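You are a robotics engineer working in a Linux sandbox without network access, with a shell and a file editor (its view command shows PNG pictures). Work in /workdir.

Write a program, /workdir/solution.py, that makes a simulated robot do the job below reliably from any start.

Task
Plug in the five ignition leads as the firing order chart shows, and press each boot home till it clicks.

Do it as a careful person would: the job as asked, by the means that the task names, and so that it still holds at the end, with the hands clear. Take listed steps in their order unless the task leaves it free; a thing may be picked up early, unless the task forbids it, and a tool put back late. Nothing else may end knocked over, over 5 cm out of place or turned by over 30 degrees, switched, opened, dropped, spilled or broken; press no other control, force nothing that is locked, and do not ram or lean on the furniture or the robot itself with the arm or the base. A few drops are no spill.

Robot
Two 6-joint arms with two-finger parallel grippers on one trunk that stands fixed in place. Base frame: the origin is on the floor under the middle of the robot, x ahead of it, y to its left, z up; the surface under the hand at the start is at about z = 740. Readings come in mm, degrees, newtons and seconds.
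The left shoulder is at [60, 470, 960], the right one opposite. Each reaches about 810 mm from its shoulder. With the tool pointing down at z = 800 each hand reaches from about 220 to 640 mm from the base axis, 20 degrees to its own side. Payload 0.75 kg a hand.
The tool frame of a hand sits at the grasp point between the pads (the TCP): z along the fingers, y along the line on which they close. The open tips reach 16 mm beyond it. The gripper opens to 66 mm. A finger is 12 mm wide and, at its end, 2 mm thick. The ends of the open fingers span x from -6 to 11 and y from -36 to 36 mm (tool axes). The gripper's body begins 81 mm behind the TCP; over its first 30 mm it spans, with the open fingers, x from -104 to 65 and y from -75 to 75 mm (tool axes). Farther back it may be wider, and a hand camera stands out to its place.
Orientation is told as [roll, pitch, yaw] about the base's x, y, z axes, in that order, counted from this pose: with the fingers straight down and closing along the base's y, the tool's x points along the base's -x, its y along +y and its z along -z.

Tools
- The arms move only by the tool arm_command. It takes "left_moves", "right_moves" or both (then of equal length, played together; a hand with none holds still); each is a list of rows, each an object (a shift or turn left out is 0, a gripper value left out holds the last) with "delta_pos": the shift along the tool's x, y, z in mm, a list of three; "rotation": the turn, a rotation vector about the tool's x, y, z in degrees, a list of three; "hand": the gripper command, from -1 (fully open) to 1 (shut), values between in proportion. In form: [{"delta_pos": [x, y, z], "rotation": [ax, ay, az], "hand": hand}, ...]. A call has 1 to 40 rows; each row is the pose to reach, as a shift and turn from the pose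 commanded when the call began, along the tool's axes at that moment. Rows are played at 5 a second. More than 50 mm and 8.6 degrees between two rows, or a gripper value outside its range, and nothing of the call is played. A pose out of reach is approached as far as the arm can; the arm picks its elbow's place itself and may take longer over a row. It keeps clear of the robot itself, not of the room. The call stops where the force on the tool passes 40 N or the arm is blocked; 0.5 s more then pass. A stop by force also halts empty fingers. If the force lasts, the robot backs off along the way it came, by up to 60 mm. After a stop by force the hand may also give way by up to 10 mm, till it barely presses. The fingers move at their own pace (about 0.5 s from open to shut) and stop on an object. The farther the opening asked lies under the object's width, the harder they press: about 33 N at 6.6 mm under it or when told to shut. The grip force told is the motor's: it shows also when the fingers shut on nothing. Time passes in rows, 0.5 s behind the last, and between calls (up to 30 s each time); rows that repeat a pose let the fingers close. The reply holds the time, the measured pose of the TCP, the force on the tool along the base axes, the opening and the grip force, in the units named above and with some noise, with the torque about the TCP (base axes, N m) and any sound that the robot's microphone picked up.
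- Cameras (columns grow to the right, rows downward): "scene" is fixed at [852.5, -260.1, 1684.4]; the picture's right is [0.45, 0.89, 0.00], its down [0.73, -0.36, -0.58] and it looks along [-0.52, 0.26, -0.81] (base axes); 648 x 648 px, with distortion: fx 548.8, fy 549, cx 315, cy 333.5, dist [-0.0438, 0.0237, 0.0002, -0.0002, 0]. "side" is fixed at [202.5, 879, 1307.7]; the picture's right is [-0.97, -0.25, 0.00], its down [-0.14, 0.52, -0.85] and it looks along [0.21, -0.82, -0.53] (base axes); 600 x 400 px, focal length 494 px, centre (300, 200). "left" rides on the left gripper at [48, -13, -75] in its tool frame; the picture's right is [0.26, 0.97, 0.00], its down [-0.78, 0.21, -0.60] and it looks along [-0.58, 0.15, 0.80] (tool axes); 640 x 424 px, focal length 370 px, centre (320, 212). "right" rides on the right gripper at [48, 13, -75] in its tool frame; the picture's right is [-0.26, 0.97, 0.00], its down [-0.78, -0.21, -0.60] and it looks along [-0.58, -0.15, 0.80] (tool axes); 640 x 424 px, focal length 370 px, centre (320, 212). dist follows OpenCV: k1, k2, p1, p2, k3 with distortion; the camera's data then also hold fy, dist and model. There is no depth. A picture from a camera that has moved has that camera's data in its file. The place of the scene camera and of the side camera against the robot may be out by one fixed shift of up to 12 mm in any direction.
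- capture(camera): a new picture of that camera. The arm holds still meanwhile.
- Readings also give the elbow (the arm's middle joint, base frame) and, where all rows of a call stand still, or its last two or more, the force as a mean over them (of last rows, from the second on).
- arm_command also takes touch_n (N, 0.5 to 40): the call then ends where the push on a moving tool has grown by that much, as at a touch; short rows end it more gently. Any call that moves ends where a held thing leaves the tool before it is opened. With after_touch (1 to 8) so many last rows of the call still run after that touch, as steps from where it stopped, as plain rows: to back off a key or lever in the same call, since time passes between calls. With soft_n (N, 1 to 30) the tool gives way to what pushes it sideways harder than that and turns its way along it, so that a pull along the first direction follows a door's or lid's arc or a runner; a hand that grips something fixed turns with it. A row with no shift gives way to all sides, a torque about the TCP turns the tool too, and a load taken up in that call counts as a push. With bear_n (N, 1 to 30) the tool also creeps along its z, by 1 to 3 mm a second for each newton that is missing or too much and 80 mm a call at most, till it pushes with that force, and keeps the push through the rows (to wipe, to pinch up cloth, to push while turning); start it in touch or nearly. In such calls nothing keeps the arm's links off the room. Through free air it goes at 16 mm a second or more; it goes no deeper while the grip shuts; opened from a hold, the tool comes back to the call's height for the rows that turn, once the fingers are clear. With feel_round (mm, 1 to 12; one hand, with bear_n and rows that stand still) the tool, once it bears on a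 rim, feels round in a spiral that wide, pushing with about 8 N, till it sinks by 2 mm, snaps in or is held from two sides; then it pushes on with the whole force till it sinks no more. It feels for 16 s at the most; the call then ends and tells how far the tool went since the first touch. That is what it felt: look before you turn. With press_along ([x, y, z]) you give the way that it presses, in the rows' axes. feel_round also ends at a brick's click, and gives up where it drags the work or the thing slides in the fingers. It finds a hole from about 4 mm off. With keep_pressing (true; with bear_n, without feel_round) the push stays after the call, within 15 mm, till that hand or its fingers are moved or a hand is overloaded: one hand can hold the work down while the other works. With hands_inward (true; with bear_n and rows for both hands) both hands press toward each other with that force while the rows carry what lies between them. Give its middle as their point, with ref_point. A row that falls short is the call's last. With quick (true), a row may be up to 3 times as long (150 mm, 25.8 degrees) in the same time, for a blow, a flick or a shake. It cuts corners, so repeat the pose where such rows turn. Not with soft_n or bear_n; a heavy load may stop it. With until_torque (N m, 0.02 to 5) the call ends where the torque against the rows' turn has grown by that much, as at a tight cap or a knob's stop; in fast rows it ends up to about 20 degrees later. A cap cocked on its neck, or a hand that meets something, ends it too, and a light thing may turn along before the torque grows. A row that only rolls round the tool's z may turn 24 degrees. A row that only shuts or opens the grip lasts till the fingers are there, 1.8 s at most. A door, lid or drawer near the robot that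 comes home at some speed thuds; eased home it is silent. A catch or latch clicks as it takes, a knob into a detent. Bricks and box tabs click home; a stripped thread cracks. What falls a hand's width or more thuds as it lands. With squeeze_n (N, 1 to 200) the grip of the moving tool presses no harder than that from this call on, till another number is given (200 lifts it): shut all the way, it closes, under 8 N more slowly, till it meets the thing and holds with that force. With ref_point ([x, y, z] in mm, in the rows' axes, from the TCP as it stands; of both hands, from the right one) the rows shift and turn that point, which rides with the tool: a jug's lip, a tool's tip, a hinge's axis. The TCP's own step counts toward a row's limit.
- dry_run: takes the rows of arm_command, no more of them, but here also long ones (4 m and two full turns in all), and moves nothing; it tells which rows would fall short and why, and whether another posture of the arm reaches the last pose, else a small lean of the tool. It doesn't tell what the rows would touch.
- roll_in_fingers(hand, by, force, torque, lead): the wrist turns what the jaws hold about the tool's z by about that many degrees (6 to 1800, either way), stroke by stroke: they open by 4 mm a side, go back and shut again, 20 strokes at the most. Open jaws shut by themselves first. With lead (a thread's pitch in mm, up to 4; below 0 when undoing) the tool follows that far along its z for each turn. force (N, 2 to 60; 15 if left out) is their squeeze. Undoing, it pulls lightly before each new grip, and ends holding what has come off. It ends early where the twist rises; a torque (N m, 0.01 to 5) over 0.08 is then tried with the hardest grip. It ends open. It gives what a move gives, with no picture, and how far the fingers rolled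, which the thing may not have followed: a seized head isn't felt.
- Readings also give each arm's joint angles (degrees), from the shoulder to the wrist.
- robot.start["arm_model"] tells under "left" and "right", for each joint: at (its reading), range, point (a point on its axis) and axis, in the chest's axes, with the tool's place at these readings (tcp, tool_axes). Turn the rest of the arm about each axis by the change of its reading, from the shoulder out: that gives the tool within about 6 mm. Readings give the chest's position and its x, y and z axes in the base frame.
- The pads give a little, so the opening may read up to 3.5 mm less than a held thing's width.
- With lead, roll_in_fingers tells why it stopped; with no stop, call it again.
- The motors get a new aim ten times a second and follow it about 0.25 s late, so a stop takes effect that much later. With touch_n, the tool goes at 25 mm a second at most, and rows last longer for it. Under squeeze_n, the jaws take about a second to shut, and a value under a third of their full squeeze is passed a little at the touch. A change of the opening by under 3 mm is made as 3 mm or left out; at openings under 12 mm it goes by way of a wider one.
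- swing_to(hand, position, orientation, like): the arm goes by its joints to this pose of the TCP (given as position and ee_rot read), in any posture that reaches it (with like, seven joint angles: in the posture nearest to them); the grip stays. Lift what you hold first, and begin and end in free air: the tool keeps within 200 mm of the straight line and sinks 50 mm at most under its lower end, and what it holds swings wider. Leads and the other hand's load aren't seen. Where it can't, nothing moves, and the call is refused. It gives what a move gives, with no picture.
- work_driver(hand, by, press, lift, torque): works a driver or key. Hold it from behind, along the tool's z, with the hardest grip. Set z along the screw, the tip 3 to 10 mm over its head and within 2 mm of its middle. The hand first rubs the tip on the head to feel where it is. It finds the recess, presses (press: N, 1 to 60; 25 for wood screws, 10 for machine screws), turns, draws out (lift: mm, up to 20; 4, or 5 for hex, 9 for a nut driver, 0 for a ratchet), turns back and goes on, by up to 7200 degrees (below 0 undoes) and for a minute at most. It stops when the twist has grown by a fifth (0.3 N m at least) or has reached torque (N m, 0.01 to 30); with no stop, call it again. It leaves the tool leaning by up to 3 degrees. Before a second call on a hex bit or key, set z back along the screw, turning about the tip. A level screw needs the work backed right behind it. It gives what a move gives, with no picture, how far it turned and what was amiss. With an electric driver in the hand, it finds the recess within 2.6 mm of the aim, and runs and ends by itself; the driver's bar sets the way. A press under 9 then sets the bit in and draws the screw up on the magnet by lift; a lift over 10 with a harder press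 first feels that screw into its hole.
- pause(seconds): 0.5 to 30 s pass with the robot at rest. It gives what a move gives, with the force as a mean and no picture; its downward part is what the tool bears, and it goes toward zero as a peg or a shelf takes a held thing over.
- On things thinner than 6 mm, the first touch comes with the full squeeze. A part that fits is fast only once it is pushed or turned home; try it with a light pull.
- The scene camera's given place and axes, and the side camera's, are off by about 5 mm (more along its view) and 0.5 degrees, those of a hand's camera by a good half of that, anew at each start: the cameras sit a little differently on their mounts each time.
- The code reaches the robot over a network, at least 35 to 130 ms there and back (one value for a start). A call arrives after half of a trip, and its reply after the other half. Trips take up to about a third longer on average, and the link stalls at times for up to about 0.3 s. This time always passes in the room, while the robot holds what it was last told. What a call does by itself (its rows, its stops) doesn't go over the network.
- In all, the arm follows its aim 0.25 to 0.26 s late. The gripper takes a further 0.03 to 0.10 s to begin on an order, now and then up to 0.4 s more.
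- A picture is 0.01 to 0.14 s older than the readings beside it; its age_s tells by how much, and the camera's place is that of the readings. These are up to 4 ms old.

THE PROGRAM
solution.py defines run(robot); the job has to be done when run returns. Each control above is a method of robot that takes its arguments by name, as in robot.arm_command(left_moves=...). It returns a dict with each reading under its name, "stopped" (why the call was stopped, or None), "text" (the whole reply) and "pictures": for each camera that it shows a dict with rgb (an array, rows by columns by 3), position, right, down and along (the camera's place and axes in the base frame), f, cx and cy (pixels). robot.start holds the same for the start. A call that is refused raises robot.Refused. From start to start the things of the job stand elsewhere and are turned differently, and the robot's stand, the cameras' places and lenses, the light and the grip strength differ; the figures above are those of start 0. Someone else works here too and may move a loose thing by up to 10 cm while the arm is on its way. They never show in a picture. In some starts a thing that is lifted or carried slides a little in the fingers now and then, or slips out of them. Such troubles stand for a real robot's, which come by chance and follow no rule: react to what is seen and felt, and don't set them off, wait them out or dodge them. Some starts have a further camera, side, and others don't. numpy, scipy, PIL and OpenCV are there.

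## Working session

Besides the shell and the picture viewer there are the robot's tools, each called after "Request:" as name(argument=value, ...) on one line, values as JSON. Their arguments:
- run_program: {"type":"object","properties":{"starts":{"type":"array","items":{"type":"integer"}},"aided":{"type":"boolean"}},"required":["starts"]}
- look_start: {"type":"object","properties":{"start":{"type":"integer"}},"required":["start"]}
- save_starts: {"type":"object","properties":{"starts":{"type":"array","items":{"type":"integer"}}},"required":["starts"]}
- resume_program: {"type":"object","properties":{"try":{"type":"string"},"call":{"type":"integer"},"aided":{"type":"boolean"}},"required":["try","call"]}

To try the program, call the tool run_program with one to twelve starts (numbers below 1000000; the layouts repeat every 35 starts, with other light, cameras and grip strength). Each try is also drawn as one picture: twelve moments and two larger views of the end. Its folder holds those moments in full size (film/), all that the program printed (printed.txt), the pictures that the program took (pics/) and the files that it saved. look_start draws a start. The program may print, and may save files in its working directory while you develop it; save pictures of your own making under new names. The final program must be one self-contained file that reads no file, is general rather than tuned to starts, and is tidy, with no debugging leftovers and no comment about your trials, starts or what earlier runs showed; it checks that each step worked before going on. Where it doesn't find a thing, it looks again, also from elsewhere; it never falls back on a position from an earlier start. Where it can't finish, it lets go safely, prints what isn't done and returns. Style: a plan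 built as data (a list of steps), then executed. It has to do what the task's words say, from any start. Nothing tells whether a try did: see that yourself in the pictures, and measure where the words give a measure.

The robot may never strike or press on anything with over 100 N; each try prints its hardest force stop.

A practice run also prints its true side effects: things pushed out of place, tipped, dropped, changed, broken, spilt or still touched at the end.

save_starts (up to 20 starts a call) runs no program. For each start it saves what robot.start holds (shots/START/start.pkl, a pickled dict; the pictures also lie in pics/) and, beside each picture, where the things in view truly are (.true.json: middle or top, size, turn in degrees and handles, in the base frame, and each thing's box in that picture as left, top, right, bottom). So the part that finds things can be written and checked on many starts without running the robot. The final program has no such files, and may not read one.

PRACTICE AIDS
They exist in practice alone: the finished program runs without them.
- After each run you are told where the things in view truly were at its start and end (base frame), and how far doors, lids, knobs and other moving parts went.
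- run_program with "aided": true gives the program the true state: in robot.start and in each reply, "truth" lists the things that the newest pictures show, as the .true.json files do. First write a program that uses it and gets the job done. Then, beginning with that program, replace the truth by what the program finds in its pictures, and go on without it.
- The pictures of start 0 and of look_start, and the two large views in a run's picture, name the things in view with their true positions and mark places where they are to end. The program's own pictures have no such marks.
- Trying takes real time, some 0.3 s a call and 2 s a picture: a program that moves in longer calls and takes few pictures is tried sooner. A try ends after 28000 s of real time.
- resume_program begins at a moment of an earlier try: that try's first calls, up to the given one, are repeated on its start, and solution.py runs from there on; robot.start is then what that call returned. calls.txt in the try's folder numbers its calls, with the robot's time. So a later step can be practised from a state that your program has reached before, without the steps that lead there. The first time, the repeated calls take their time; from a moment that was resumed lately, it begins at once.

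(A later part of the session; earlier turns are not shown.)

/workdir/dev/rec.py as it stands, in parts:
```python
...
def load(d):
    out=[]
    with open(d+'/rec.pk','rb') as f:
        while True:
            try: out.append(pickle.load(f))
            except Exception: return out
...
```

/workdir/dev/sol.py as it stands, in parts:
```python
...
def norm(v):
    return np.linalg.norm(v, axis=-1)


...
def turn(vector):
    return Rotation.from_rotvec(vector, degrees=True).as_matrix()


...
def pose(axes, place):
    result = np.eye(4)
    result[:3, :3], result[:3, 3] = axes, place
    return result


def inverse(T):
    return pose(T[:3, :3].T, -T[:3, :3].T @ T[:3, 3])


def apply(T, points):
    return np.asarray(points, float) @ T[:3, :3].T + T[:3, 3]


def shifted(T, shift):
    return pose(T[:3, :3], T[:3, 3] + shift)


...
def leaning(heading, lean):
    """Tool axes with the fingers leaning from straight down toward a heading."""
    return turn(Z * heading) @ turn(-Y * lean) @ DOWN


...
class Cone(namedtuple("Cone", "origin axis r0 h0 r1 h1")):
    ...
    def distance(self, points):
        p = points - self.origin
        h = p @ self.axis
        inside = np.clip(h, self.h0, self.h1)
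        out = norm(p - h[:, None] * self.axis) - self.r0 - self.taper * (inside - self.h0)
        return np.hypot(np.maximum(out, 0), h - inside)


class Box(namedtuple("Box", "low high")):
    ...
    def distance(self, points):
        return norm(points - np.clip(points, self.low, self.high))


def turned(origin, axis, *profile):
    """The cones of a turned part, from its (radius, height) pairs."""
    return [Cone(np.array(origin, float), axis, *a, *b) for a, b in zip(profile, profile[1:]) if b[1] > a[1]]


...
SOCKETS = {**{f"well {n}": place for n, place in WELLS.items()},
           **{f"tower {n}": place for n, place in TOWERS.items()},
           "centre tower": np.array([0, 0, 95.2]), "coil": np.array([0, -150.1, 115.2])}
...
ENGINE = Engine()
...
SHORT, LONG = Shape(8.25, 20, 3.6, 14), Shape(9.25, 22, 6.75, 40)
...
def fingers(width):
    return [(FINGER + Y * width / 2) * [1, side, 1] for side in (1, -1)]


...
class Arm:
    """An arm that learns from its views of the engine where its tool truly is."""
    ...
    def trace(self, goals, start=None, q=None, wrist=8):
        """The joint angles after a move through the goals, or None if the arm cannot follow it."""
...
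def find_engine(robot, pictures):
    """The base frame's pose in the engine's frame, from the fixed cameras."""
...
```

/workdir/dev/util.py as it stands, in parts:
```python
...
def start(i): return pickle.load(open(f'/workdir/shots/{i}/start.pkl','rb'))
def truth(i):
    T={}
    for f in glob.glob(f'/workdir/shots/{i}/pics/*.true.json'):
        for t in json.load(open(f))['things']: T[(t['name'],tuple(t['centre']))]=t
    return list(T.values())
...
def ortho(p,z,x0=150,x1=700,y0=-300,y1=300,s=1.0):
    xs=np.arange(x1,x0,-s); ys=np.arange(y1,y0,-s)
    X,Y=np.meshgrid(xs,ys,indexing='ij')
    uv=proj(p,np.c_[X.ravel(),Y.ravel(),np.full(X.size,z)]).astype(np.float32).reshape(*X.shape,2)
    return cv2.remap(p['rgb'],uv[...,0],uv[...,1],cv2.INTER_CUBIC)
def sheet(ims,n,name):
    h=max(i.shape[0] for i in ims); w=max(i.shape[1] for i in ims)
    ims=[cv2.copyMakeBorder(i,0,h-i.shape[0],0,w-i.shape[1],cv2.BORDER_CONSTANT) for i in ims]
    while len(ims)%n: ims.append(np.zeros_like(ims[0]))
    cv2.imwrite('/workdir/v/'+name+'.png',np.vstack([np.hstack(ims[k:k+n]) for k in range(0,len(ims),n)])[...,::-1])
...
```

```bash
cd /workdir; cat runs/012_start0/log.txt | sed "s/[()']//g" | cut -c1-700
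```

```text
{stopped: None, text: "left hand would fall short: row 2 row 2: the arm would meet the robots body; short by 93.0 mm and 0.0 degrees; no clear posture reaches the last pose from here", left hand would fall short: "row 2 row 2: the arm would meet the robots body; short by 93.0 mm and 0.0 degrees; no clear posture reaches the last pose from here", pictures: {}}
66 -90 -42 100 [[2, body, 93.0], [2, body, 93.0], [2, body, 80.0], [2, body, 59.0], [2, body, 35.0], ok, ok]
66 90 -42 100 [[2, body, 93.0], [2, body, 93.0], [2, body, 80.0], [2, body, 60.0], [2, body, 33.0], ok, ok]
66 -90 -30 100 [[2, body, 94.0], [2, body, 94.0], [2, body, 78.0], [2, body, 51.0], [2, body, 24.0], ok, ok]
66 -90 0 100 [[2, body, 94.0], [2, body, 94.0], [2, body, 75.0], [2, body, 36.0], [2, body, 5.0], ok, ok]
66 0 -42 100 [[2, body, 89.0], ok, ok, ok, ok, ok, ok]
66 0 -20 100 [[2, body, 91.0], ok, ok, ok, ok, ok, ok]
66 0 0 100 [[2, body, 75.0], [2, body, 31.0], [2, body, 9.0], [2, body, 5.0], ok, ok, ok]
66 0 48 100 [[2, body, 84.0], [2, body, 75.0], [2, body, 74.0], [2, body, 74.0], [2, body, 74.0], [2, body, 73.0], [2, body, 14.0]]
66 -30 -42 100 [[2, body, 94.0], [2, body, 89.0], ok, ok, ok, ok, left hand would fall short: row 1 row 1: joint 5 at its end 1 is at the shoulder; short by 6.0 mm and 2.0 degrees; another posture of the arm reaches the last pose]
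66 -60 -42 100 [[2, body, 94.0], [2, body, 94.0], [2, body, 59.0], ok, ok, left hand would fall short: row 1 row 1: joint 5 at its end 1 is at the shoulder; short by 10.0 mm and 4.0 degrees; another posture of the arm reaches the last pose, left hand would fall short: row 1, 2 row 1: joint 5 at its end 1 is at the shoulder; short by 18.0 mm and 8.0 degrees; another posture of the arm reaches the last pose]
66 -120 -42 100 [[2, body, 92.0], [2, body, 89.0], [2, body, 80.0], [2, body, 77.0], [2, body, 77.0], [2, body, 23.0], ok]
66 180 -42 100 [left hand would fall short: row 1, 2 row 1: joint 6 at its end 1 is at the shoulder; short by 92.0 mm and 78.0 degrees; no clear posture reaches the last pose from here, left hand would fall short: row 1, 2 row 1: joint 6 at its end 1 is at the shoulder; short by 86.0 mm and 77.0 degrees; no clear posture reaches the last pose from here, left hand would fall short: row 1, 2 row 1: joint 6 at its end 1 is at the shoulder; short by 81.0 mm and 76.0 degrees; no clear posture reaches the last pose from here, left hand would fall short: row 1, 2 row 1: joint 6 at its end 1 is at the shoulder; short by 77.0 mm and 75.0 degrees; no clear posture reaches the last pose from here, left
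30 -90 -42 100 [[2, body, 93.0], [2, body, 76.0], [2, body, 36.0], [2, body, 36.0], [2, body, 35.0], ok, ok]
30 90 -42 100 [[2, body, 93.0], [2, body, 76.0], [2, body, 35.0], [2, body, 35.0], [2, body, 33.0], ok, ok]
30 -90 -30 100 [[2, body, 94.0], [2, body, 73.0], [2, body, 24.0], [2, body, 24.0], [2, body, 24.0], ok, ok]
30 -90 0 100 [[2, body, 94.0], [2, body, 67.0], [2, body, 5.0], [2, body, 5.0], [2, body, 5.0], ok, ok]
30 0 -42 100 [[2, body, 89.0], ok, ok, ok, ok, ok, ok]
30 0 -20 100 [[2, body, 91.0], ok, ok, ok, ok, ok, ok]
30 0 0 100 [[2, body, 75.0], [2, body, 31.0], [2, body, 9.0], [2, body, 5.0], ok, ok, ok]
30 0 48 100 [[2, body, 84.0], [2, body, 75.0], [2, body, 74.0], [2, body, 74.0], [2, body, 74.0], [2, body, 73.0], [2, body, 14.0]]
30 -30 -42 100 [[2, body, 94.0], ok, ok, ok, ok, ok, left hand would fall short: row 1 row 1: joint 5 at its end 1 is at the shoulder; short by 6.0 mm and 2.0 degrees; another posture of the arm reaches the last pose]
30 -60 -42 100 [[2, body, 94.0], [2, body, 55.0], [2, body, 16.0], ok, ok, left hand would fall short: row 1 row 1: joint 5 at its end 1 is at the shoulder; short by 10.0 mm and 4.0 degrees; another posture of the arm reaches the last pose, left hand would fall short: row 1, 2 row 1: joint 5 at its end 1 is at the shoulder; short by 18.0 mm and 8.0 degrees; another posture of the arm reaches the last pose]
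30 -120 -42 100 [[2, body, 87.0], [2, body, 80.0], [2, body, 77.0], [2, body, 77.0], [2, body, 77.0], [2, body, 23.0], ok]
30 180 -42 100 [left hand would fall short: row 1, 2 row 1: joint 6 at its end 1 is at the shoulder; short by 92.0 mm and 78.0 degrees; no clear posture reaches the last pose from here, left hand would fall short: row 1, 2 row 1: joint 6 at its end 1 is at the shoulder; short by 86.0 mm and 77.0 degrees; no clear posture reaches the last pose from here, left hand would fall short: row 1, 2 row 1: joint 6 at its end 1 is at the shoulder; short by 81.0 mm and 76.0 degrees; no clear posture reaches the last pose from here, left hand would fall short: row 1, 2 row 1: joint 6 at its end 1 is at the shoulder; short by 77.0 mm and 75.0 degrees; no clear posture reaches the last pose from here, left
```

```bash
cd /workdir/dev; python3 - <<'E'
from util import *
E=pickle.load(open('eng.pkl','rb')); print(type(E), list(E.items())[0] if isinstance(E,dict) else E[0])
E
python3 - <<'E'
import sys; sys.path.insert(0,'/workdir/dev')
from util import *
from sol import *
class R: pass
out={}
for i in range(35):
    st=start(i); b=find_engine(None,st['pictures']); e=inverse(b)[:3,3]; out[i]=b
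    T=truth(i); k=sorted([t['centre'][:2] for t in T if t['name']=='black short boot'],key=lambda c:c[1]); ch=[(t['centre'][:2],t['yaw']) for t in T if 'chart' in t['name']]
    print(i,e[:2].round().astype(int),'black',np.array(k).astype(int).tolist(),ch)
pickle.dump(out,open('/workdir/dev/bases.pk','wb'))
E
```

```text
<class 'dict'> ((0, 'scene'), array([[ 9.99977279e-01,  5.22246131e-03,  4.26236614e-03,
         4.06769326e+02],
       [-5.21874082e-03,  9.99985992e-01, -8.83523752e-04,
         6.60810186e+01],
       [-4.26692060e-03,  8.61259493e-04,  9.99990526e-01,
         7.42961135e+02],
       [ 0.00000000e+00,  0.00000000e+00,  0.00000000e+00,
         1.00000000e+00]]))
0 [406  66] black [[231, -85], [225, 229]] []
1 [447   6] black [[319, -215], [271, 96]] [([731.0, -121.0], -92.0)]
2 [458   8] black [[287, -306], [304, 8]] []
3 [458 165] black [[339, -45], [312, 268]] [([735.0, 24.0], -96.0)]
4 [406 123] black [[259, -230], [304, 81]] [([696.0, 106.0], -92.0)]
5 [390 169] black [[306, -26], [275, 286]] [([691.0, 216.0], -85.0)]
6 [397  46] black [[273, -154], [315, 157]] [([695.0, -92.0], -85.0)]
7 [454   2] black [[355, -230], [372, 84]] []
8 [347  94] black [[245, -154], [201, 157]] [([664.0, -43.0], -88.0)]
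9 [459  12] black [[359, -191], [275, 111]] []
10 [341  14] black [[199, -94], [206, 220]] [([664.0, -64.0], -94.0)]
11 [441   1] black [[288, -245], [274, 69]] []
12 [449 -53] black [[286, -198], [301, 115]] []
13 [448 -40] black [[313, -167], [277, 145]] []
14 [393  26] black [[244, -229], [296, 80]] [([709.0, 18.0], -84.0)]
15 [449  19] black [[338, -223], [367, 90]] [([762.0, -123.0], -91.0)]
16 [352  72] black [[206, -189], [266, 119]] [([678.0, -31.0], -92.0)]
17 [407 108] black [[274, -71], [263, 243]] [([668.0, 144.0], -89.0)]
18 [397  14] black [[288, -134], [259, 179]] [([692.0, 23.0], -84.0)]
19 [397  61] black [[266, -186], [235, 126]] [([691.0, 63.0], -92.0)]
20 [337 102] black [[216, -201], [262, 110]] [([614.0, 75.0], -91.0)]
21 [402 100] black [[241, -142], [280, 169]] [([695.0, 161.0], -88.0)]
22 [392 105] black [[308, -120], [282, 193]] [([698.0, 36.0], -82.0)]
23 [383   8] black [[241, -292], [239, 22]] [([667.0, -108.0], -89.0)]
24 [393  58] black [[294, -170], [260, 143]] []
25 [449  22] black [[358, -136], [311, 175]] []
26 [445  71] black [[355, -117], [294, 191]] [([727.0, 95.0], -81.0)]
27 [448  56] black [[307, -123], [298, 190]] [([749.0, 73.0], -91.0)]
28 [452 154] black [[348, -18], [294, 291]] []
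29 [451 156] black [[276, -58], [360, 244]] []
30 [440 118] black [[353, -101], [361, 213]] []
31 [442  10] black [[289, -125], [277, 189]] []
32 [398  60] black [[317, -168], [274, 144]] [([693.0, -128.0], -93.0)]
33 [391 -32] black [[221, -329], [272, -20]] [([714.0, -128.0], -87.0)]
34 [398  73] black [[261, -158], [305, 153]] []
```

```bash
cd /workdir; cat > dev/reach.py <<'E'
from sol import *
from util import *
np.set_printoptions(suppress=True,precision=1,linewidth=220)
bases=pickle.load(open('/workdir/dev/bases.pk','rb'))
def block(low,high,step=12):
    g=np.stack(np.meshgrid(*[np.linspace(a,b,max(2,int((b-a)/step)+2)) for a,b in zip(low,high)],indexing='ij'),-1)
    keep=np.ones(g.shape[:3],bool); keep[1:-1,1:-1,1:-1]=False
    return g[keep]
def hand(width,side):
    P=[]
    for f in fingers(width):
        for t in np.linspace(0,1.35,12):
            quad=f[:4]*(1-t)+f[4:]*t; P+=[quad,(quad+np.roll(quad,1,0))/2]
    P+=[block((-32,-42-width/2,-111),(32,42+width/2,-81)),block((37,-13*side-12,-95),(65,-13*side+12,-72)),block((-101,-22,-120),(-55,22,-90)),block((-30,-30,-230),(30,30,-111),20)]
    return np.concatenate(P)
def clear(P,plugged):
    d=[ENGINE.distance(P).min(),P[:,2].min(),((165+.5*P[:,2]-P[:,0])*.9).min()-10]
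    for s in plugged:
        sh=LONG if 'well' in s else SHORT
        d.append(min(c.distance(P).min() for c in turned(SOCKETS[s],Z,(sh.radius,0),(sh.radius,sh.body),(4,sh.body+10),(2,sh.body+40))))
    return min(d)
if __name__=='__main__':
    def heads(s,plugged,side,ang=48):
        out=''
        for h in range(-150,151,15):
            A=leaning(h,ang); T=pose(A,SOCKETS[s]+Z*17.5+turn(Z*h)@X*-9.3)
            P=np.concatenate([apply(T,hand(w,side)) for w in(16,28)]); P=P[norm((P-SOCKETS[s])[:,:2])>20]
            out+=f'{clear(P,plugged):4.0f}'
        return out
    print(' '*22,''.join(f'{h:4d}' for h in range(-150,151,15)))
    for order in (['tower 3','well 3','tower 4','well 4','centre tower','coil','well 2','tower 2','well 1','tower 1'],['centre tower','coil','tower 3','well 3','tower 4','well 4','well 2','tower 2','well 1','tower 1'],['well 2','tower 2','well 1','tower 1','tower 3','well 3','tower 4','well 4','centre tower','coil']):
        print()
        for k,s in enumerate(order): print(f'{s:22s}',heads(s,order[:k],1 if s[-1] in '12r' else -1))
    print()
    for i in (12,13,33,2,10,0,20,5,3,28,29,30):
        st=start(i)
        class Rb: start=st
        print(i,inverse(bases[i])[:2,3])
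        for h in('left','right'):
            a=Arm(Rb,h,bases[i]); row=[]
            for s in SOCKETS:
                ok=[]
                for hd in range(-150,151,15):
                    T=pose(leaning(hd,48),SOCKETS[s]+Z*17.5+turn(Z*hd)@X*-9.3)
                    q=a.trace([shifted(T,Z*120),T],wrist=-200)
                    if q is not None and abs(q[4])>15 and q[2]>15: ok.append(hd)
                row.append(f"{s[0]+s[-1]}:{min(ok)}..{max(ok)}" if ok else f"{s[0]+s[-1]}:-")
            print('   ',h[0],' '.join(row))
E
cd dev; time python3 reach.py
```

```text
                       -150-135-120-105 -90 -75 -60 -45 -30 -15   0  15  30  45  60  75  90 105 120 135 150

tower 3                  14  14  14  14  14  14  14  13  10   9   9  10  11  14  11  10   9   9  10  13  14
well 3                  -29  -6   5   5   5   5   5   0   0   5   5   5   0   4   5   5   5   5   5  -6 -29
tower 4                  13   3   0   0   4   0   0   3  11  10   9   9  10  13  14   9   5   8  14   3   0
well 4                  -29  -6   3   0   0   0   3   5   5   0   0   5   5   5   5   5   5   5   5  -6 -29
centre tower              0   3   0   0   0   2   7  10  10   9   8   9  10  10   7   2   0   0   0   3   0
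coil                      4  14  14   6   0  14  14  14  14  14  14  14  14  14  14  14  14  14  14  14  14
well 2                  -29  -6   5   5   5   5   0   0   0   0   0   0   0   2   3   0   0   0   3  -6 -29
tower 2                   0   3   0   0   0   2   7  10  13  14  14  14  14  14  14   0   0   0   4   3   0
well 1                  -29  -6   5   5   5   5   5   5   5   3   0   0   0   0   0   0   0   0   3  -6 -29
tower 1                   0   3  13  13  13  13  13  13  13  13  13  13  13   3   0   0   0   0   0   3   0

centre tower             10  13  10   9   8   9  10  13  10   9   8   9  10  13  10   9   9   9  10  13  10
coil                     14  14  14  14  14  14  14  14  14  14  14  14  14  14  14  14  14  14  14  14  14
tower 3                  14  14  14  14  14  14  13  10   7   2   0   0   0   3   0   0   0   2   7  10  13
well 3                  -29  -6   5   5   5   5   5   0   0   5   0   0   0   0   5   5   5   5   5  -6 -29
tower 4                  13   3   0   0   0   0   0   3   0   0   0   2   7  10   4   0   0   0  14   3   0
well 4                  -29  -6   3   0   0   0   3   0   0   0   0   1   5   5   5   5   5   5   5  -6 -29
well 2                  -29  -6   5   5   5   5   0   0   0   0   0   0   0   2   3   0   0   0   3  -6 -29
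tower 2                   0   3   0   0   0   2   7  10  13  14  14  14  14  14  14   0   0   0   4   3   0
well 1                  -29  -6   5   5   5   5   5   5   5   3   0   0   0   0   0   0   0   0   3  -6 -29
tower 1                   0   3  13  13  13  13  13  13  13  13  13  13  13   3   0   0   0   0   0   3   0

well 2                  -29  -6   5   5   5   5   5   5   3   0   5   5   5   5   5   5   5   5   5  -6 -29
tower 2                  11  14  11  10   9   9  10  13  14  14  14  14  14  14  14  14   5   9  14  13  10
well 1                  -29  -6   5   5   5   5   5   5   5   5   5   4   5   5   3   0   0   0   3  -6 -29
tower 1                  10  13  13  13  13  13  13  13  13  13  13  13  13   3   0   0   4   0   0   3  11
tower 3                   0   0  13  14  14  14  13   3   0   0   4   0   0   3   0   0   9   9  10   2   2
well 3                  -29  -6   3   0   0   0   3   0   0   5   5   5   0   4   5   5   5   5   5  -6 -29
tower 4                   1   3   0   0   4   0   0   3   0   0   4   0   0   3  13   9   5   8  14   3   0
well 4                  -29  -6   3   0   0   0   3   5   5   0   0   5   5   5   5   5   5   5   5  -6 -29
centre tower              0   3   0   0   0   0   0   3   0   0   0   0   0   3   0   0   0   0   0   3   0
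coil                      4  14  14   6   0   1  12  14  14  14  14  14  14  14  14  14  14  14  14  14  14

12 [449.1 -53. ]
    l w1:-90..0 w2:-60..-30 w3:- w4:- t1:-120..15 t3:-105..0 t4:-90..-15 t2:-105..0 cr:-105..0 cl:-
    r w1:15..75 w2:-15..105 w3:-45..105 w4:-60..120 t1:-30..135 t3:-15..120 t4:-45..120 t2:-45..150 cr:-30..135 cl:-75..150
13 [448.3 -40.4]
    l w1:-90..0 w2:-75..-30 w3:- w4:- t1:-120..15 t3:-105..15 t4:-90..-15 t2:-105..0 cr:-105..0 cl:-
    r w1:15..75 w2:-15..90 w3:-45..105 w4:-60..120 t1:-30..135 t3:-15..120 t4:-30..120 t2:-45..135 cr:-30..120 cl:-75..150
33 [391.4 -32.2]
    l w1:-105..15 w2:-90..0 w3:-60..-60 w4:- t1:-135..30 t3:-120..15 t4:-120..0 t2:-120..15 cr:-120..15 cl:-75..-60
    r w1:0..90 w2:-30..120 w3:-45..120 w4:-75..135 t1:-30..150 t3:-30..135 t4:-45..135 t2:-45..150 cr:-30..135 cl:-75..150
2 [457.9   7.6]
    l w1:-90..15 w2:-75..-15 w3:- w4:- t1:-135..30 t3:-120..15 t4:-105..0 t2:-120..15 cr:-120..15 cl:-75..-45
    r w1:45..60 w2:0..90 w3:-30..105 w4:-45..105 t1:0..120 t3:0..105 t4:-15..105 t2:-30..120 cr:-15..120 cl:-60..135
10 [340.6  13.9]
    l w1:-135..45 w2:-120..15 w3:-105..-15 w4:- t1:-150..45 t3:-150..45 t4:-135..30 t2:-150..30 cr:-150..30 cl:-105..-15
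    r w1:15..105 w2:-15..120 w3:-45..135 w4:-75..150 t1:-15..150 t3:-15..135 t4:-30..150 t2:-45..150 cr:-30..150 cl:-75..150
0 [406.5  66.2]
    l w1:-120..45 w2:-105..15 w3:-90..0 w4:-60..-45 t1:-150..60 t3:-135..45 t4:-135..30 t2:-150..45 cr:-150..45 cl:-105..-15
    r w1:- w2:15..90 w3:-15..105 w4:-45..120 t1:0..120 t3:15..105 t4:0..120 t2:-15..135 cr:0..120 cl:-45..150
20 [336.6 102.4]
    l w1:-150..75 w2:-135..45 w3:-120..15 w4:-105..-15 t1:-150..75 t3:-150..75 t4:-150..60 t2:-150..60 cr:-150..60 cl:-135..15
    r w1:60..60 w2:15..105 w3:-15..120 w4:-45..135 t1:15..120 t3:15..105 t4:0..120 t2:0..135 cr:0..120 cl:-45..150
5 [390.2 169. ]
    l w1:-135..75 w2:-135..60 w3:-120..30 w4:-105..0 t1:-150..90 t3:-150..90 t4:-150..75 t2:-150..75 cr:-150..75 cl:-135..30
    r w1:- w2:- w3:15..90 w4:-15..105 t1:45..75 t3:- t4:30..90 t2:30..105 cr:45..90 cl:-15..135
3 [458.3 165. ]
    l w1:-105..60 w2:-105..45 w3:-90..15 w4:-75..-15 t1:-150..75 t3:-135..75 t4:-135..60 t2:-150..60 cr:-150..75 cl:-120..15
    r w1:- w2:- w3:30..60 w4:0..90 t1:- t3:- t4:45..60 t2:30..90 cr:- cl:-15..105
28 [451.7 154.2]
    l w1:-120..60 w2:-105..45 w3:-90..15 w4:-75..-15 t1:-150..75 t3:-135..75 t4:-135..60 t2:-150..60 cr:-150..75 cl:-120..15
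    r w1:- w2:- w3:30..75 w4:-15..90 t1:- t3:- t4:45..75 t2:30..90 cr:45..75 cl:-15..120
29 [450.8 155.7]
    l w1:-120..60 w2:-105..45 w3:-90..15 w4:-75..-15 t1:-150..75 t3:-135..75 t4:-135..60 t2:-150..60 cr:-150..75 cl:-120..15
    r w1:- w2:- w3:30..75 w4:-15..90 t1:- t3:- t4:45..75 t2:30..90 cr:45..60 cl:-15..120
30 [440.4 118. ]
    l w1:-120..60 w2:-105..30 w3:-90..0 w4:-60..-30 t1:-150..75 t3:-135..60 t4:-135..45 t2:-150..60 cr:-150..60 cl:-105..0
    r w1:- w2:- w3:0..90 w4:-15..105 t1:30..90 t3:45..60 t4:15..90 t2:15..105 cr:30..90 cl:-30..120
real	0m31.579s
user	0m31.700s
sys	0m0.048s
```

```bash
cd /workdir/dev; python3 - <<'E'
from sol import *
from util import *
bases=pickle.load(open('bases.pk','rb')); o=[]
for i in (0,1,4,6,8,10,14,15,16,18,19,20,22,23,25,26,30,33):
    p=start(i)['pictures']['scene']; im=ortho(p,748,150,640,-600,600,2.25); cv2.putText(im,str(i),(5,20),0,.7,(255,255,0),2); o.append(im)
sheet(o,3,'a')
E
```

```text
(no output)
```

View /workdir/v/a.png

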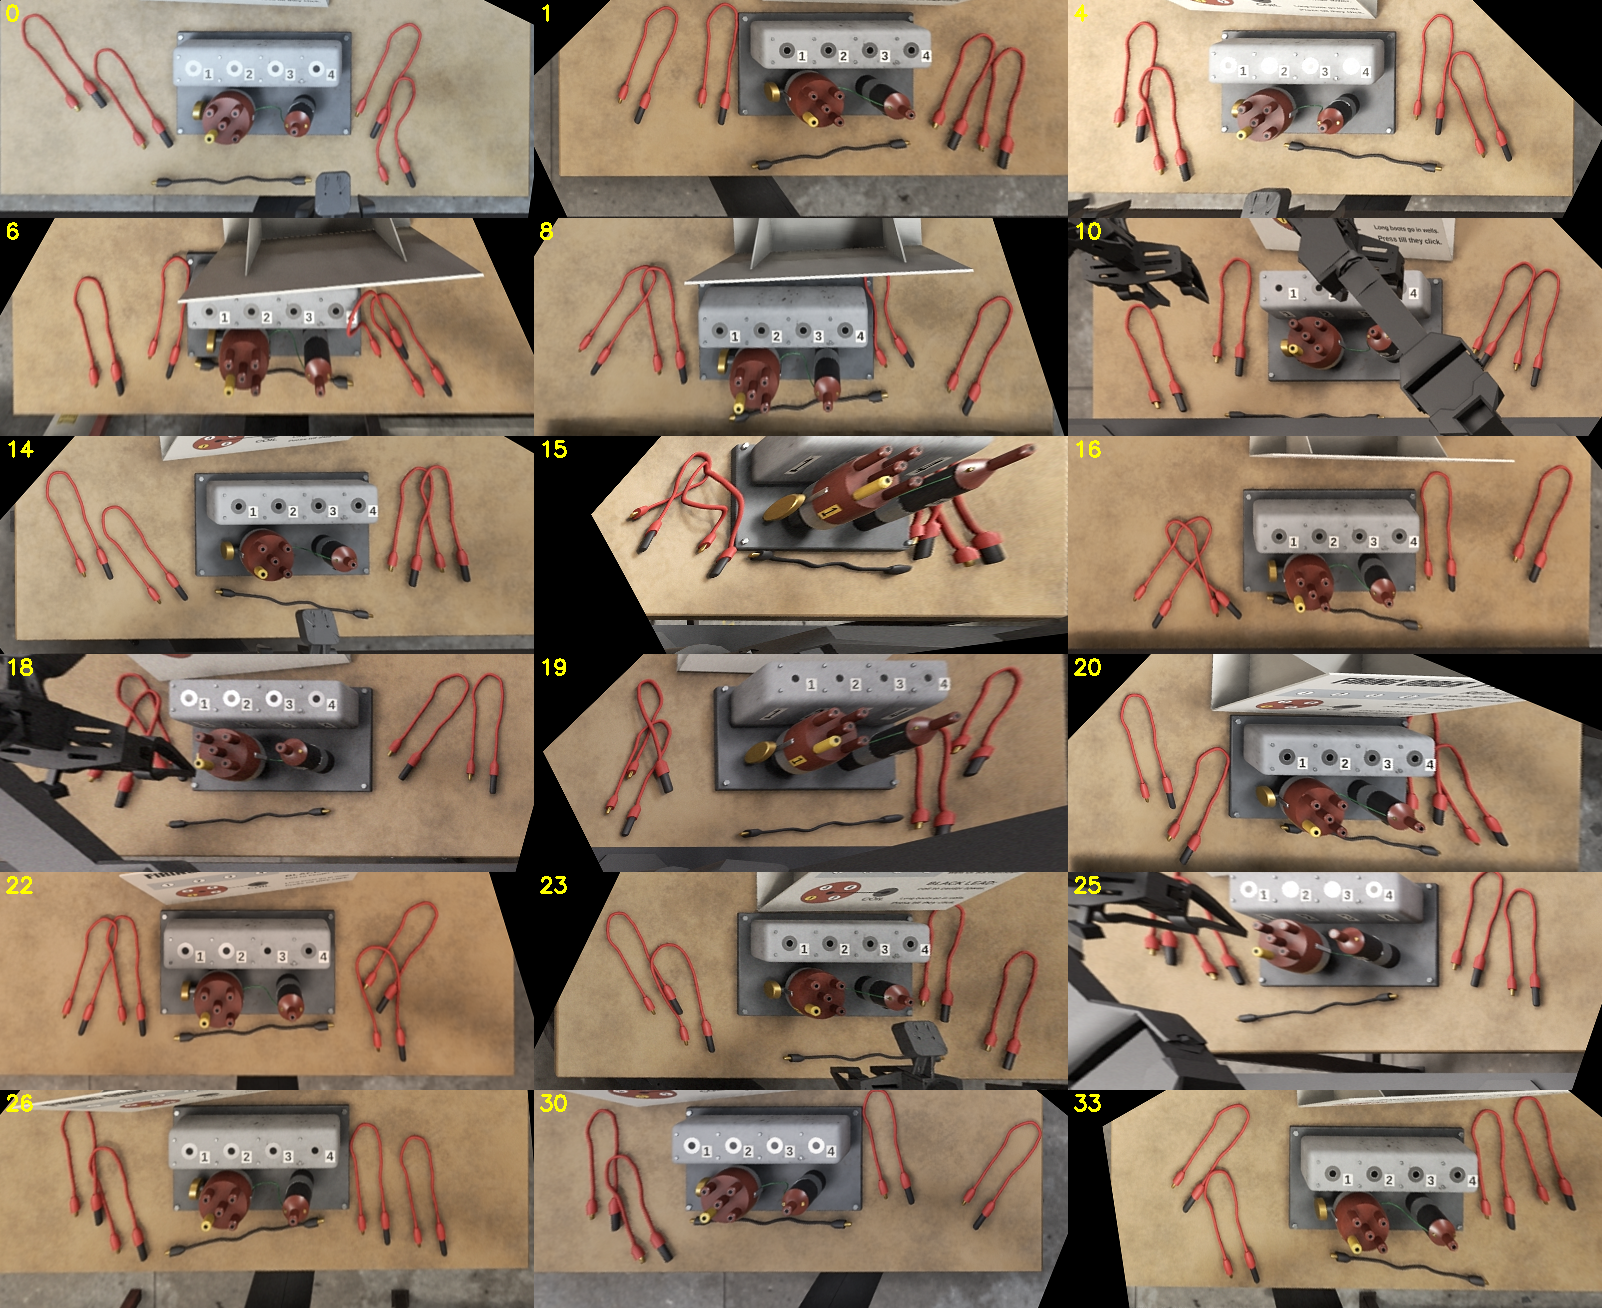

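```bash
cd /workdir; wc -l src/*.py dev/*.py; cat dev/build.sh; cat src/a_geom.py src/b_shapes.py
```

```text
   102 src/a_geom.py
   186 src/b_shapes.py
   186 src/c_view.py
   223 src/d_arm.py
    48 src/e_setup.py
    38 dev/ba0.py
    52 dev/bfit0.py
    54 dev/bfit1.py
    52 dev/bfit2.py
    37 dev/comp.py
    11 dev/comp2.py
   139 dev/edge0.py
    42 dev/ex.py
    18 dev/fr.py
    21 dev/kin0.py
    36 dev/kin1.py
    16 dev/lag.py
    77 dev/lib.py
    48 dev/reach.py
    32 dev/rec.py
    30 dev/sc0.py
   745 dev/sol.py
    16 dev/t1.py
    11 dev/t2.py
    36 dev/t3.py
    10 dev/t4.py
    23 dev/tri0.py
    36 dev/util.py
  2325 total
cd /workdir; cat src/*.py > dev/sol.py
"""Plug in five ignition leads as the firing order chart shows.

All places are in the engine's frame (mm, degrees): the origin is on the table
under the distributor's centre tower, the axes are those of the robot's base.
"""
from collections import namedtuple

import cv2
import numpy as np
from scipy import ndimage
from scipy.spatial import cKDTree
from scipy.spatial.transform import Rotation

# ------------------------------------------------------------------ geometry

X, Y, Z = np.eye(3)
DOWN = np.diag([-1.0, 1.0, -1.0])
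TABLE_Z = 740.0


class Trouble(Exception):
    """A step did not work."""


def norm(v):
    return np.linalg.norm(v, axis=-1)


def unit(v):
    v = np.asarray(v, float)
    return v / np.maximum(norm(v), 1e-9)[..., None]


def turn(vector):
    return Rotation.from_rotvec(vector, degrees=True).as_matrix()


def turn_of(matrix):
    return Rotation.from_matrix(matrix).as_rotvec(degrees=True)


def pose(axes, place):
    result = np.eye(4)
    result[:3, :3], result[:3, 3] = axes, place
    return result


def inverse(T):
    return pose(T[:3, :3].T, -T[:3, :3].T @ T[:3, 3])


def apply(T, points):
    return np.asarray(points, float) @ T[:3, :3].T + T[:3, 3]


def shifted(T, shift):
    return pose(T[:3, :3], T[:3, 3] + shift)


def nudge(x):
    """The pose given by a rotation vector and a shift."""
    return pose(turn(x[:3]), x[3:])


def gap(A, B):
    """The rotation vector and shift that lead from pose A to B, in A's axes."""
    step = inverse(A) @ B
    return np.r_[turn_of(step[:3, :3]), step[:3, 3]]


def squared_up(axes):
    u, _, v = np.linalg.svd(axes)
    return u @ v


def leaning(heading, lean):
    """Tool axes with the fingers leaning from straight down toward a heading."""
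    return turn(Z * heading) @ turn(-Y * lean) @ DOWN


def heading_of(v):
    return np.degrees(np.arctan2(v[1], v[0]))


def angle_between(a, b):
    return np.degrees(np.arccos(np.clip(unit(a) @ unit(b), -1, 1)))


def between(A, B, step=35.0, angle=6.0):
    """Poses along the straight way from A to B, without A."""
    w = turn_of(A[:3, :3].T @ B[:3, :3])
    shift = B[:3, 3] - A[:3, 3]
    n = int(max(1, np.ceil(norm(shift) / step), np.ceil(norm(w) / angle)))
    return [pose(A[:3, :3] @ turn(w * k / n), A[:3, 3] + shift * k / n) for k in range(1, n + 1)]


def slopes(function, x, step=0.01):
    """A function's value and Jacobian."""
    value = function(x)
    return value, np.array([(function(x + step * e) - value) / step for e in np.eye(len(x))]).T


# -------------------------------------------------------------------- shapes

def circle(centre, axis, radius, spacing=2.5):
    """Points and tangents of a circle."""
    u = unit(np.cross(axis, [0.3, 0.5, 0.8]))
    v = np.cross(axis, u)
    t = np.linspace(0, 2 * np.pi, int(np.clip(6.3 * radius / spacing, 12, 60)), endpoint=False)[:, None]
    return centre + radius * (np.cos(t) * u + np.sin(t) * v), np.cos(t) * v - np.sin(t) * u


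def segment(a, b, count):
    t = (np.arange(count)[:, None] + 0.5) / count
    return a + t * (b - a), np.tile(unit(b - a), (count, 1))


def joined(parts):
    return tuple(np.concatenate(column) for column in zip(*parts))


def rectangle(centre, u, v, count):
    corners = np.array(centre) + [u + v, v - u, -u - v, u - v]
    return joined(segment(corners[k - 1], corners[k], count) for k in range(4))


class Cone(namedtuple("Cone", "origin axis r0 h0 r1 h1")):
    """A cut cone or cylinder, with radius r0 at height h0 along its axis and r1 at h1."""

    def flanks(self, eye, count):
        """Points and tangents of the two outline edges that are seen from eye."""
        height = (eye - self.origin) @ self.axis
        out = eye - self.origin - height * self.axis
        u = unit(out)
        v = np.cross(self.axis, u)
        cos = np.clip((self.r0 + self.taper * (height - self.h0)) / max(norm(out), 1e-6), -1, 1)
        ends = [[self.origin + h * self.axis + r * (cos * u + side * np.sqrt(1 - cos ** 2) * v)
                 for r, h in ((self.r0, self.h0), (self.r1, self.h1))] for side in (1, -1)]
        return joined([segment(*ends[0], count), segment(*ends[1][::-1], count)])

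    @property
    def taper(self):
        return (self.r1 - self.r0) / (self.h1 - self.h0)

    def hides(self, points, ways):
        """Which of the rays that start at points run through this cone."""
        p = points - self.origin
        h, dh = p @ self.axis, ways @ self.axis
        dh = np.where(np.abs(dh) < 1e-6, 1e-6, dh)
        ta, tb = (self.h0 + 0.1 - h) / dh, (self.h1 - 0.1 - h) / dh
        first, last = np.maximum(np.minimum(ta, tb), 0.5), np.maximum(ta, tb)
        r, dr = self.r0 - 0.25 + self.taper * (h - self.h0), self.taper * dh
        a = 1 - dh ** 2 - dr ** 2
        b = (p * ways).sum(1) - h * dh - r * dr
        c = (p * p).sum(1) - h ** 2 - r ** 2
        nearest = np.clip(-b / np.where(np.abs(a) < 1e-9, 1e-9, a), first, last)
        return (first < last) & (np.min([(a * t + 2 * b) * t + c for t in (first, last, nearest)], axis=0) < 0)

    def distance(self, points):
        p = points - self.origin
        h = p @ self.axis
        inside = np.clip(h, self.h0, self.h1)
        out = norm(p - h[:, None] * self.axis) - self.r0 - self.taper * (inside - self.h0)
        return np.hypot(np.maximum(out, 0), h - inside)


class Box(namedtuple("Box", "low high")):
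    def hides(self, points, ways):
        ways = np.where(np.abs(ways) < 1e-6, 1e-6, ways)
        ta, tb = (np.add(self.low, 0.2) - points) / ways, (np.subtract(self.high, 0.2) - points) / ways
        return np.maximum(np.minimum(ta, tb).max(1), 0.5) < np.maximum(ta, tb).min(1)

    def distance(self, points):
        return norm(points - np.clip(points, self.low, self.high))


def turned(origin, axis, *profile):
    """The cones of a turned part, from its (radius, height) pairs."""
    return [Cone(np.array(origin, float), axis, *a, *b) for a, b in zip(profile, profile[1:]) if b[1] > a[1]]


def hidden(points, eye, solids):
    ways = unit(eye - points)
    return np.any([solid.hides(points, ways) for solid in solids], axis=0)


# ---------------------------------------------------------------- the engine

WELLS = {n: np.array([109.6, 67.4 - 85 * (n - 1), 75]) for n in (1, 2, 3, 4)}
FIRING_ORDER = (1, 3, 4, 2)
# As on the chart, the towers follow the firing order clockwise from the yellow one.
TOWERS = {n: turn(-90 * k * Z) @ [-26.15, 26.15, 95.2] for k, n in enumerate(FIRING_ORDER)}
SOCKETS = {**{f"well {n}": place for n, place in WELLS.items()},
           **{f"tower {n}": place for n, place in TOWERS.items()},
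           "centre tower": np.array([0, 0, 95.2]), "coil": np.array([0, -150.1, 115.2])}
PLATE = Box((-63.9, -255.6, -5), (164.9, 134.4, 7.3))


class Engine:
    """The engine's solids and the edges that show in pictures."""

    def __init__(self):
        coil = SOCKETS["coil"] * [1, 1, 0]
        self.outlined = (turned((0, 0, 0), Z, (49.9, 34.2), (49.9, 48.3), (51.9, 48.3), (49.2, 75))
                         + turned(coil, Z, (26.9, 7), (26.9, 84.1), (10.4, 96.4))
                         + turned((-0.6, 0, 32.9), Y, (18.5, 69.6), (18.5, 82.5))
                         + turned((139.1, 0, 62.4), Y, (12.6, -222), (12.6, 102))
                         + turned((0, 102.3, 62.4), X, (12.6, 80), (12.6, 139))
                         + turned((0, -222.3, 62.4), X, (12.6, 80), (12.6, 139)))
        self.solids = (turned((0, 0, 0), Z, (25, 7), (25, 34.2))
                       + turned((79.9, 0, 62.4), Y, (12.6, -222), (12.6, 102))
                       + [Box((80, -222, 0), (139, 102, 75)), Box((67.5, -231, 0), (151.5, 111, 63)), PLATE])
        edges = [circle(Z * h, Z, r) for r, h in ((49.2, 75), (51.9, 48.3), (49.9, 34.2))]
        edges += [circle(coil + Z * h, Z, 26.9, 5) for h in (28.3, 48.2, 84.1)]
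        edges += [circle(np.array([-0.6, y, 32.9]), Y, 18.5, 6) for y in (69.6, 82.5)]
        edges.append(rectangle((50.5, -60.6, 7.3), 114.4 * X, 195 * Y, 30))
        mouths = []
        for name, top in SOCKETS.items():
            if name.startswith("well"):
                mouths.append(circle(top, Z, 6.4))
                edges += [circle(top, Z, 16.3, 5), rectangle(top + [-11.8, -31, 0], 12.3 * X, 10.2 * Y, 4),
                          rectangle((67.3, top[1], 47.8), 11.1 * Z, 11.2 * Y, 4)]
            else:
                r, foot = 10 if name == "tower 1" else 9.5, top[2] - (18.8 if name == "coil" else 20.2)
                mouths.append(circle(top, Z, 3.7))
                edges += [circle(top * [1, 1, 0] + Z * h, Z, r, 4) for h in (foot, top[2] - 2.3)]
                side, chamfer = turned(top * [1, 1, 0], Z, (r, foot), (r, top[2] - 2.3), (r - 2.3, top[2]))
                self.outlined.append(side)
                self.solids.append(chamfer)
        self.solids += self.outlined
        self.mouths, self.edges = joined(mouths), joined(edges)

    def outline(self, eye):
        """Points and tangents of the edges seen from eye, and which of them are dark inside."""
        flanks = [cone.flanks(eye, int(np.clip((cone.h1 - cone.h0) / 4.5, 3, 24))) for cone in self.outlined]
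        points, tangents = joined([self.mouths, self.edges] + flanks)
        seen = ~hidden(points, eye, self.solids)
        return points[seen], tangents[seen], (np.arange(len(points)) < len(self.mouths[0]))[seen]

    def distance(self, points):
        return np.min([solid.distance(points) for solid in self.solids], axis=0)


ENGINE = Engine()


# ----------------------------------------------------------------- the boots

class Shape(namedtuple("Shape", "radius body pin_radius pin")):
    """A boot. Its frame sits where the body meets the pin, with z toward the tip."""

    TAPER, NECK, CABLE = 10, 4.25, 3.1

    @property
    def tip(self):
        return Z * self.pin

    @property
    def tail(self):
        return -Z * (self.body + self.TAPER)

    @property
    def cones(self):
        chamfer = self.pin_radius / 3
        return turned((0, 0, 0), Z, (self.NECK, self.tail[2]), (self.radius, -self.body), (self.radius, 0),
                      (self.pin_radius, 0), (self.pin_radius, self.pin - chamfer), (self.pin_radius - chamfer, self.pin))

    def outline(self, eye):
        """Points and tangents of the edges seen from eye, all in the boot's frame."""
        cones = self.cones
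        rims = [circle(Z * h, Z, r, 1.2) for r, h in
                ((self.NECK, self.tail[2]), (self.radius, 0), (cones[-1].r0, cones[-1].h0), (cones[-1].r1, self.pin))]
        rims[2] = tuple(part[(rims[2][0] - Z * cones[-1].h0) @ eye * (eye[2] - self.pin) < 0] for part in rims[2])
        points, tangents = joined([cone.flanks(eye, int(cone.h1 - cone.h0)) for cone in cones] + rims)
        cable = Cone(self.tail, Z, self.CABLE, -20, self.CABLE, 0)
        seen = ~hidden(points, eye, cones + [cable])
        return points[seen], tangents[seen]


SHORT, LONG = Shape(8.25, 20, 3.6, 14), Shape(9.25, 22, 6.75, 40)


def boot_pose(place, way):
    """The frame of a boot that points this way, with its y upward."""
    across = unit(np.cross(Z, way))
    return pose(np.c_[across, np.cross(unit(way), across), unit(way)], place)
```

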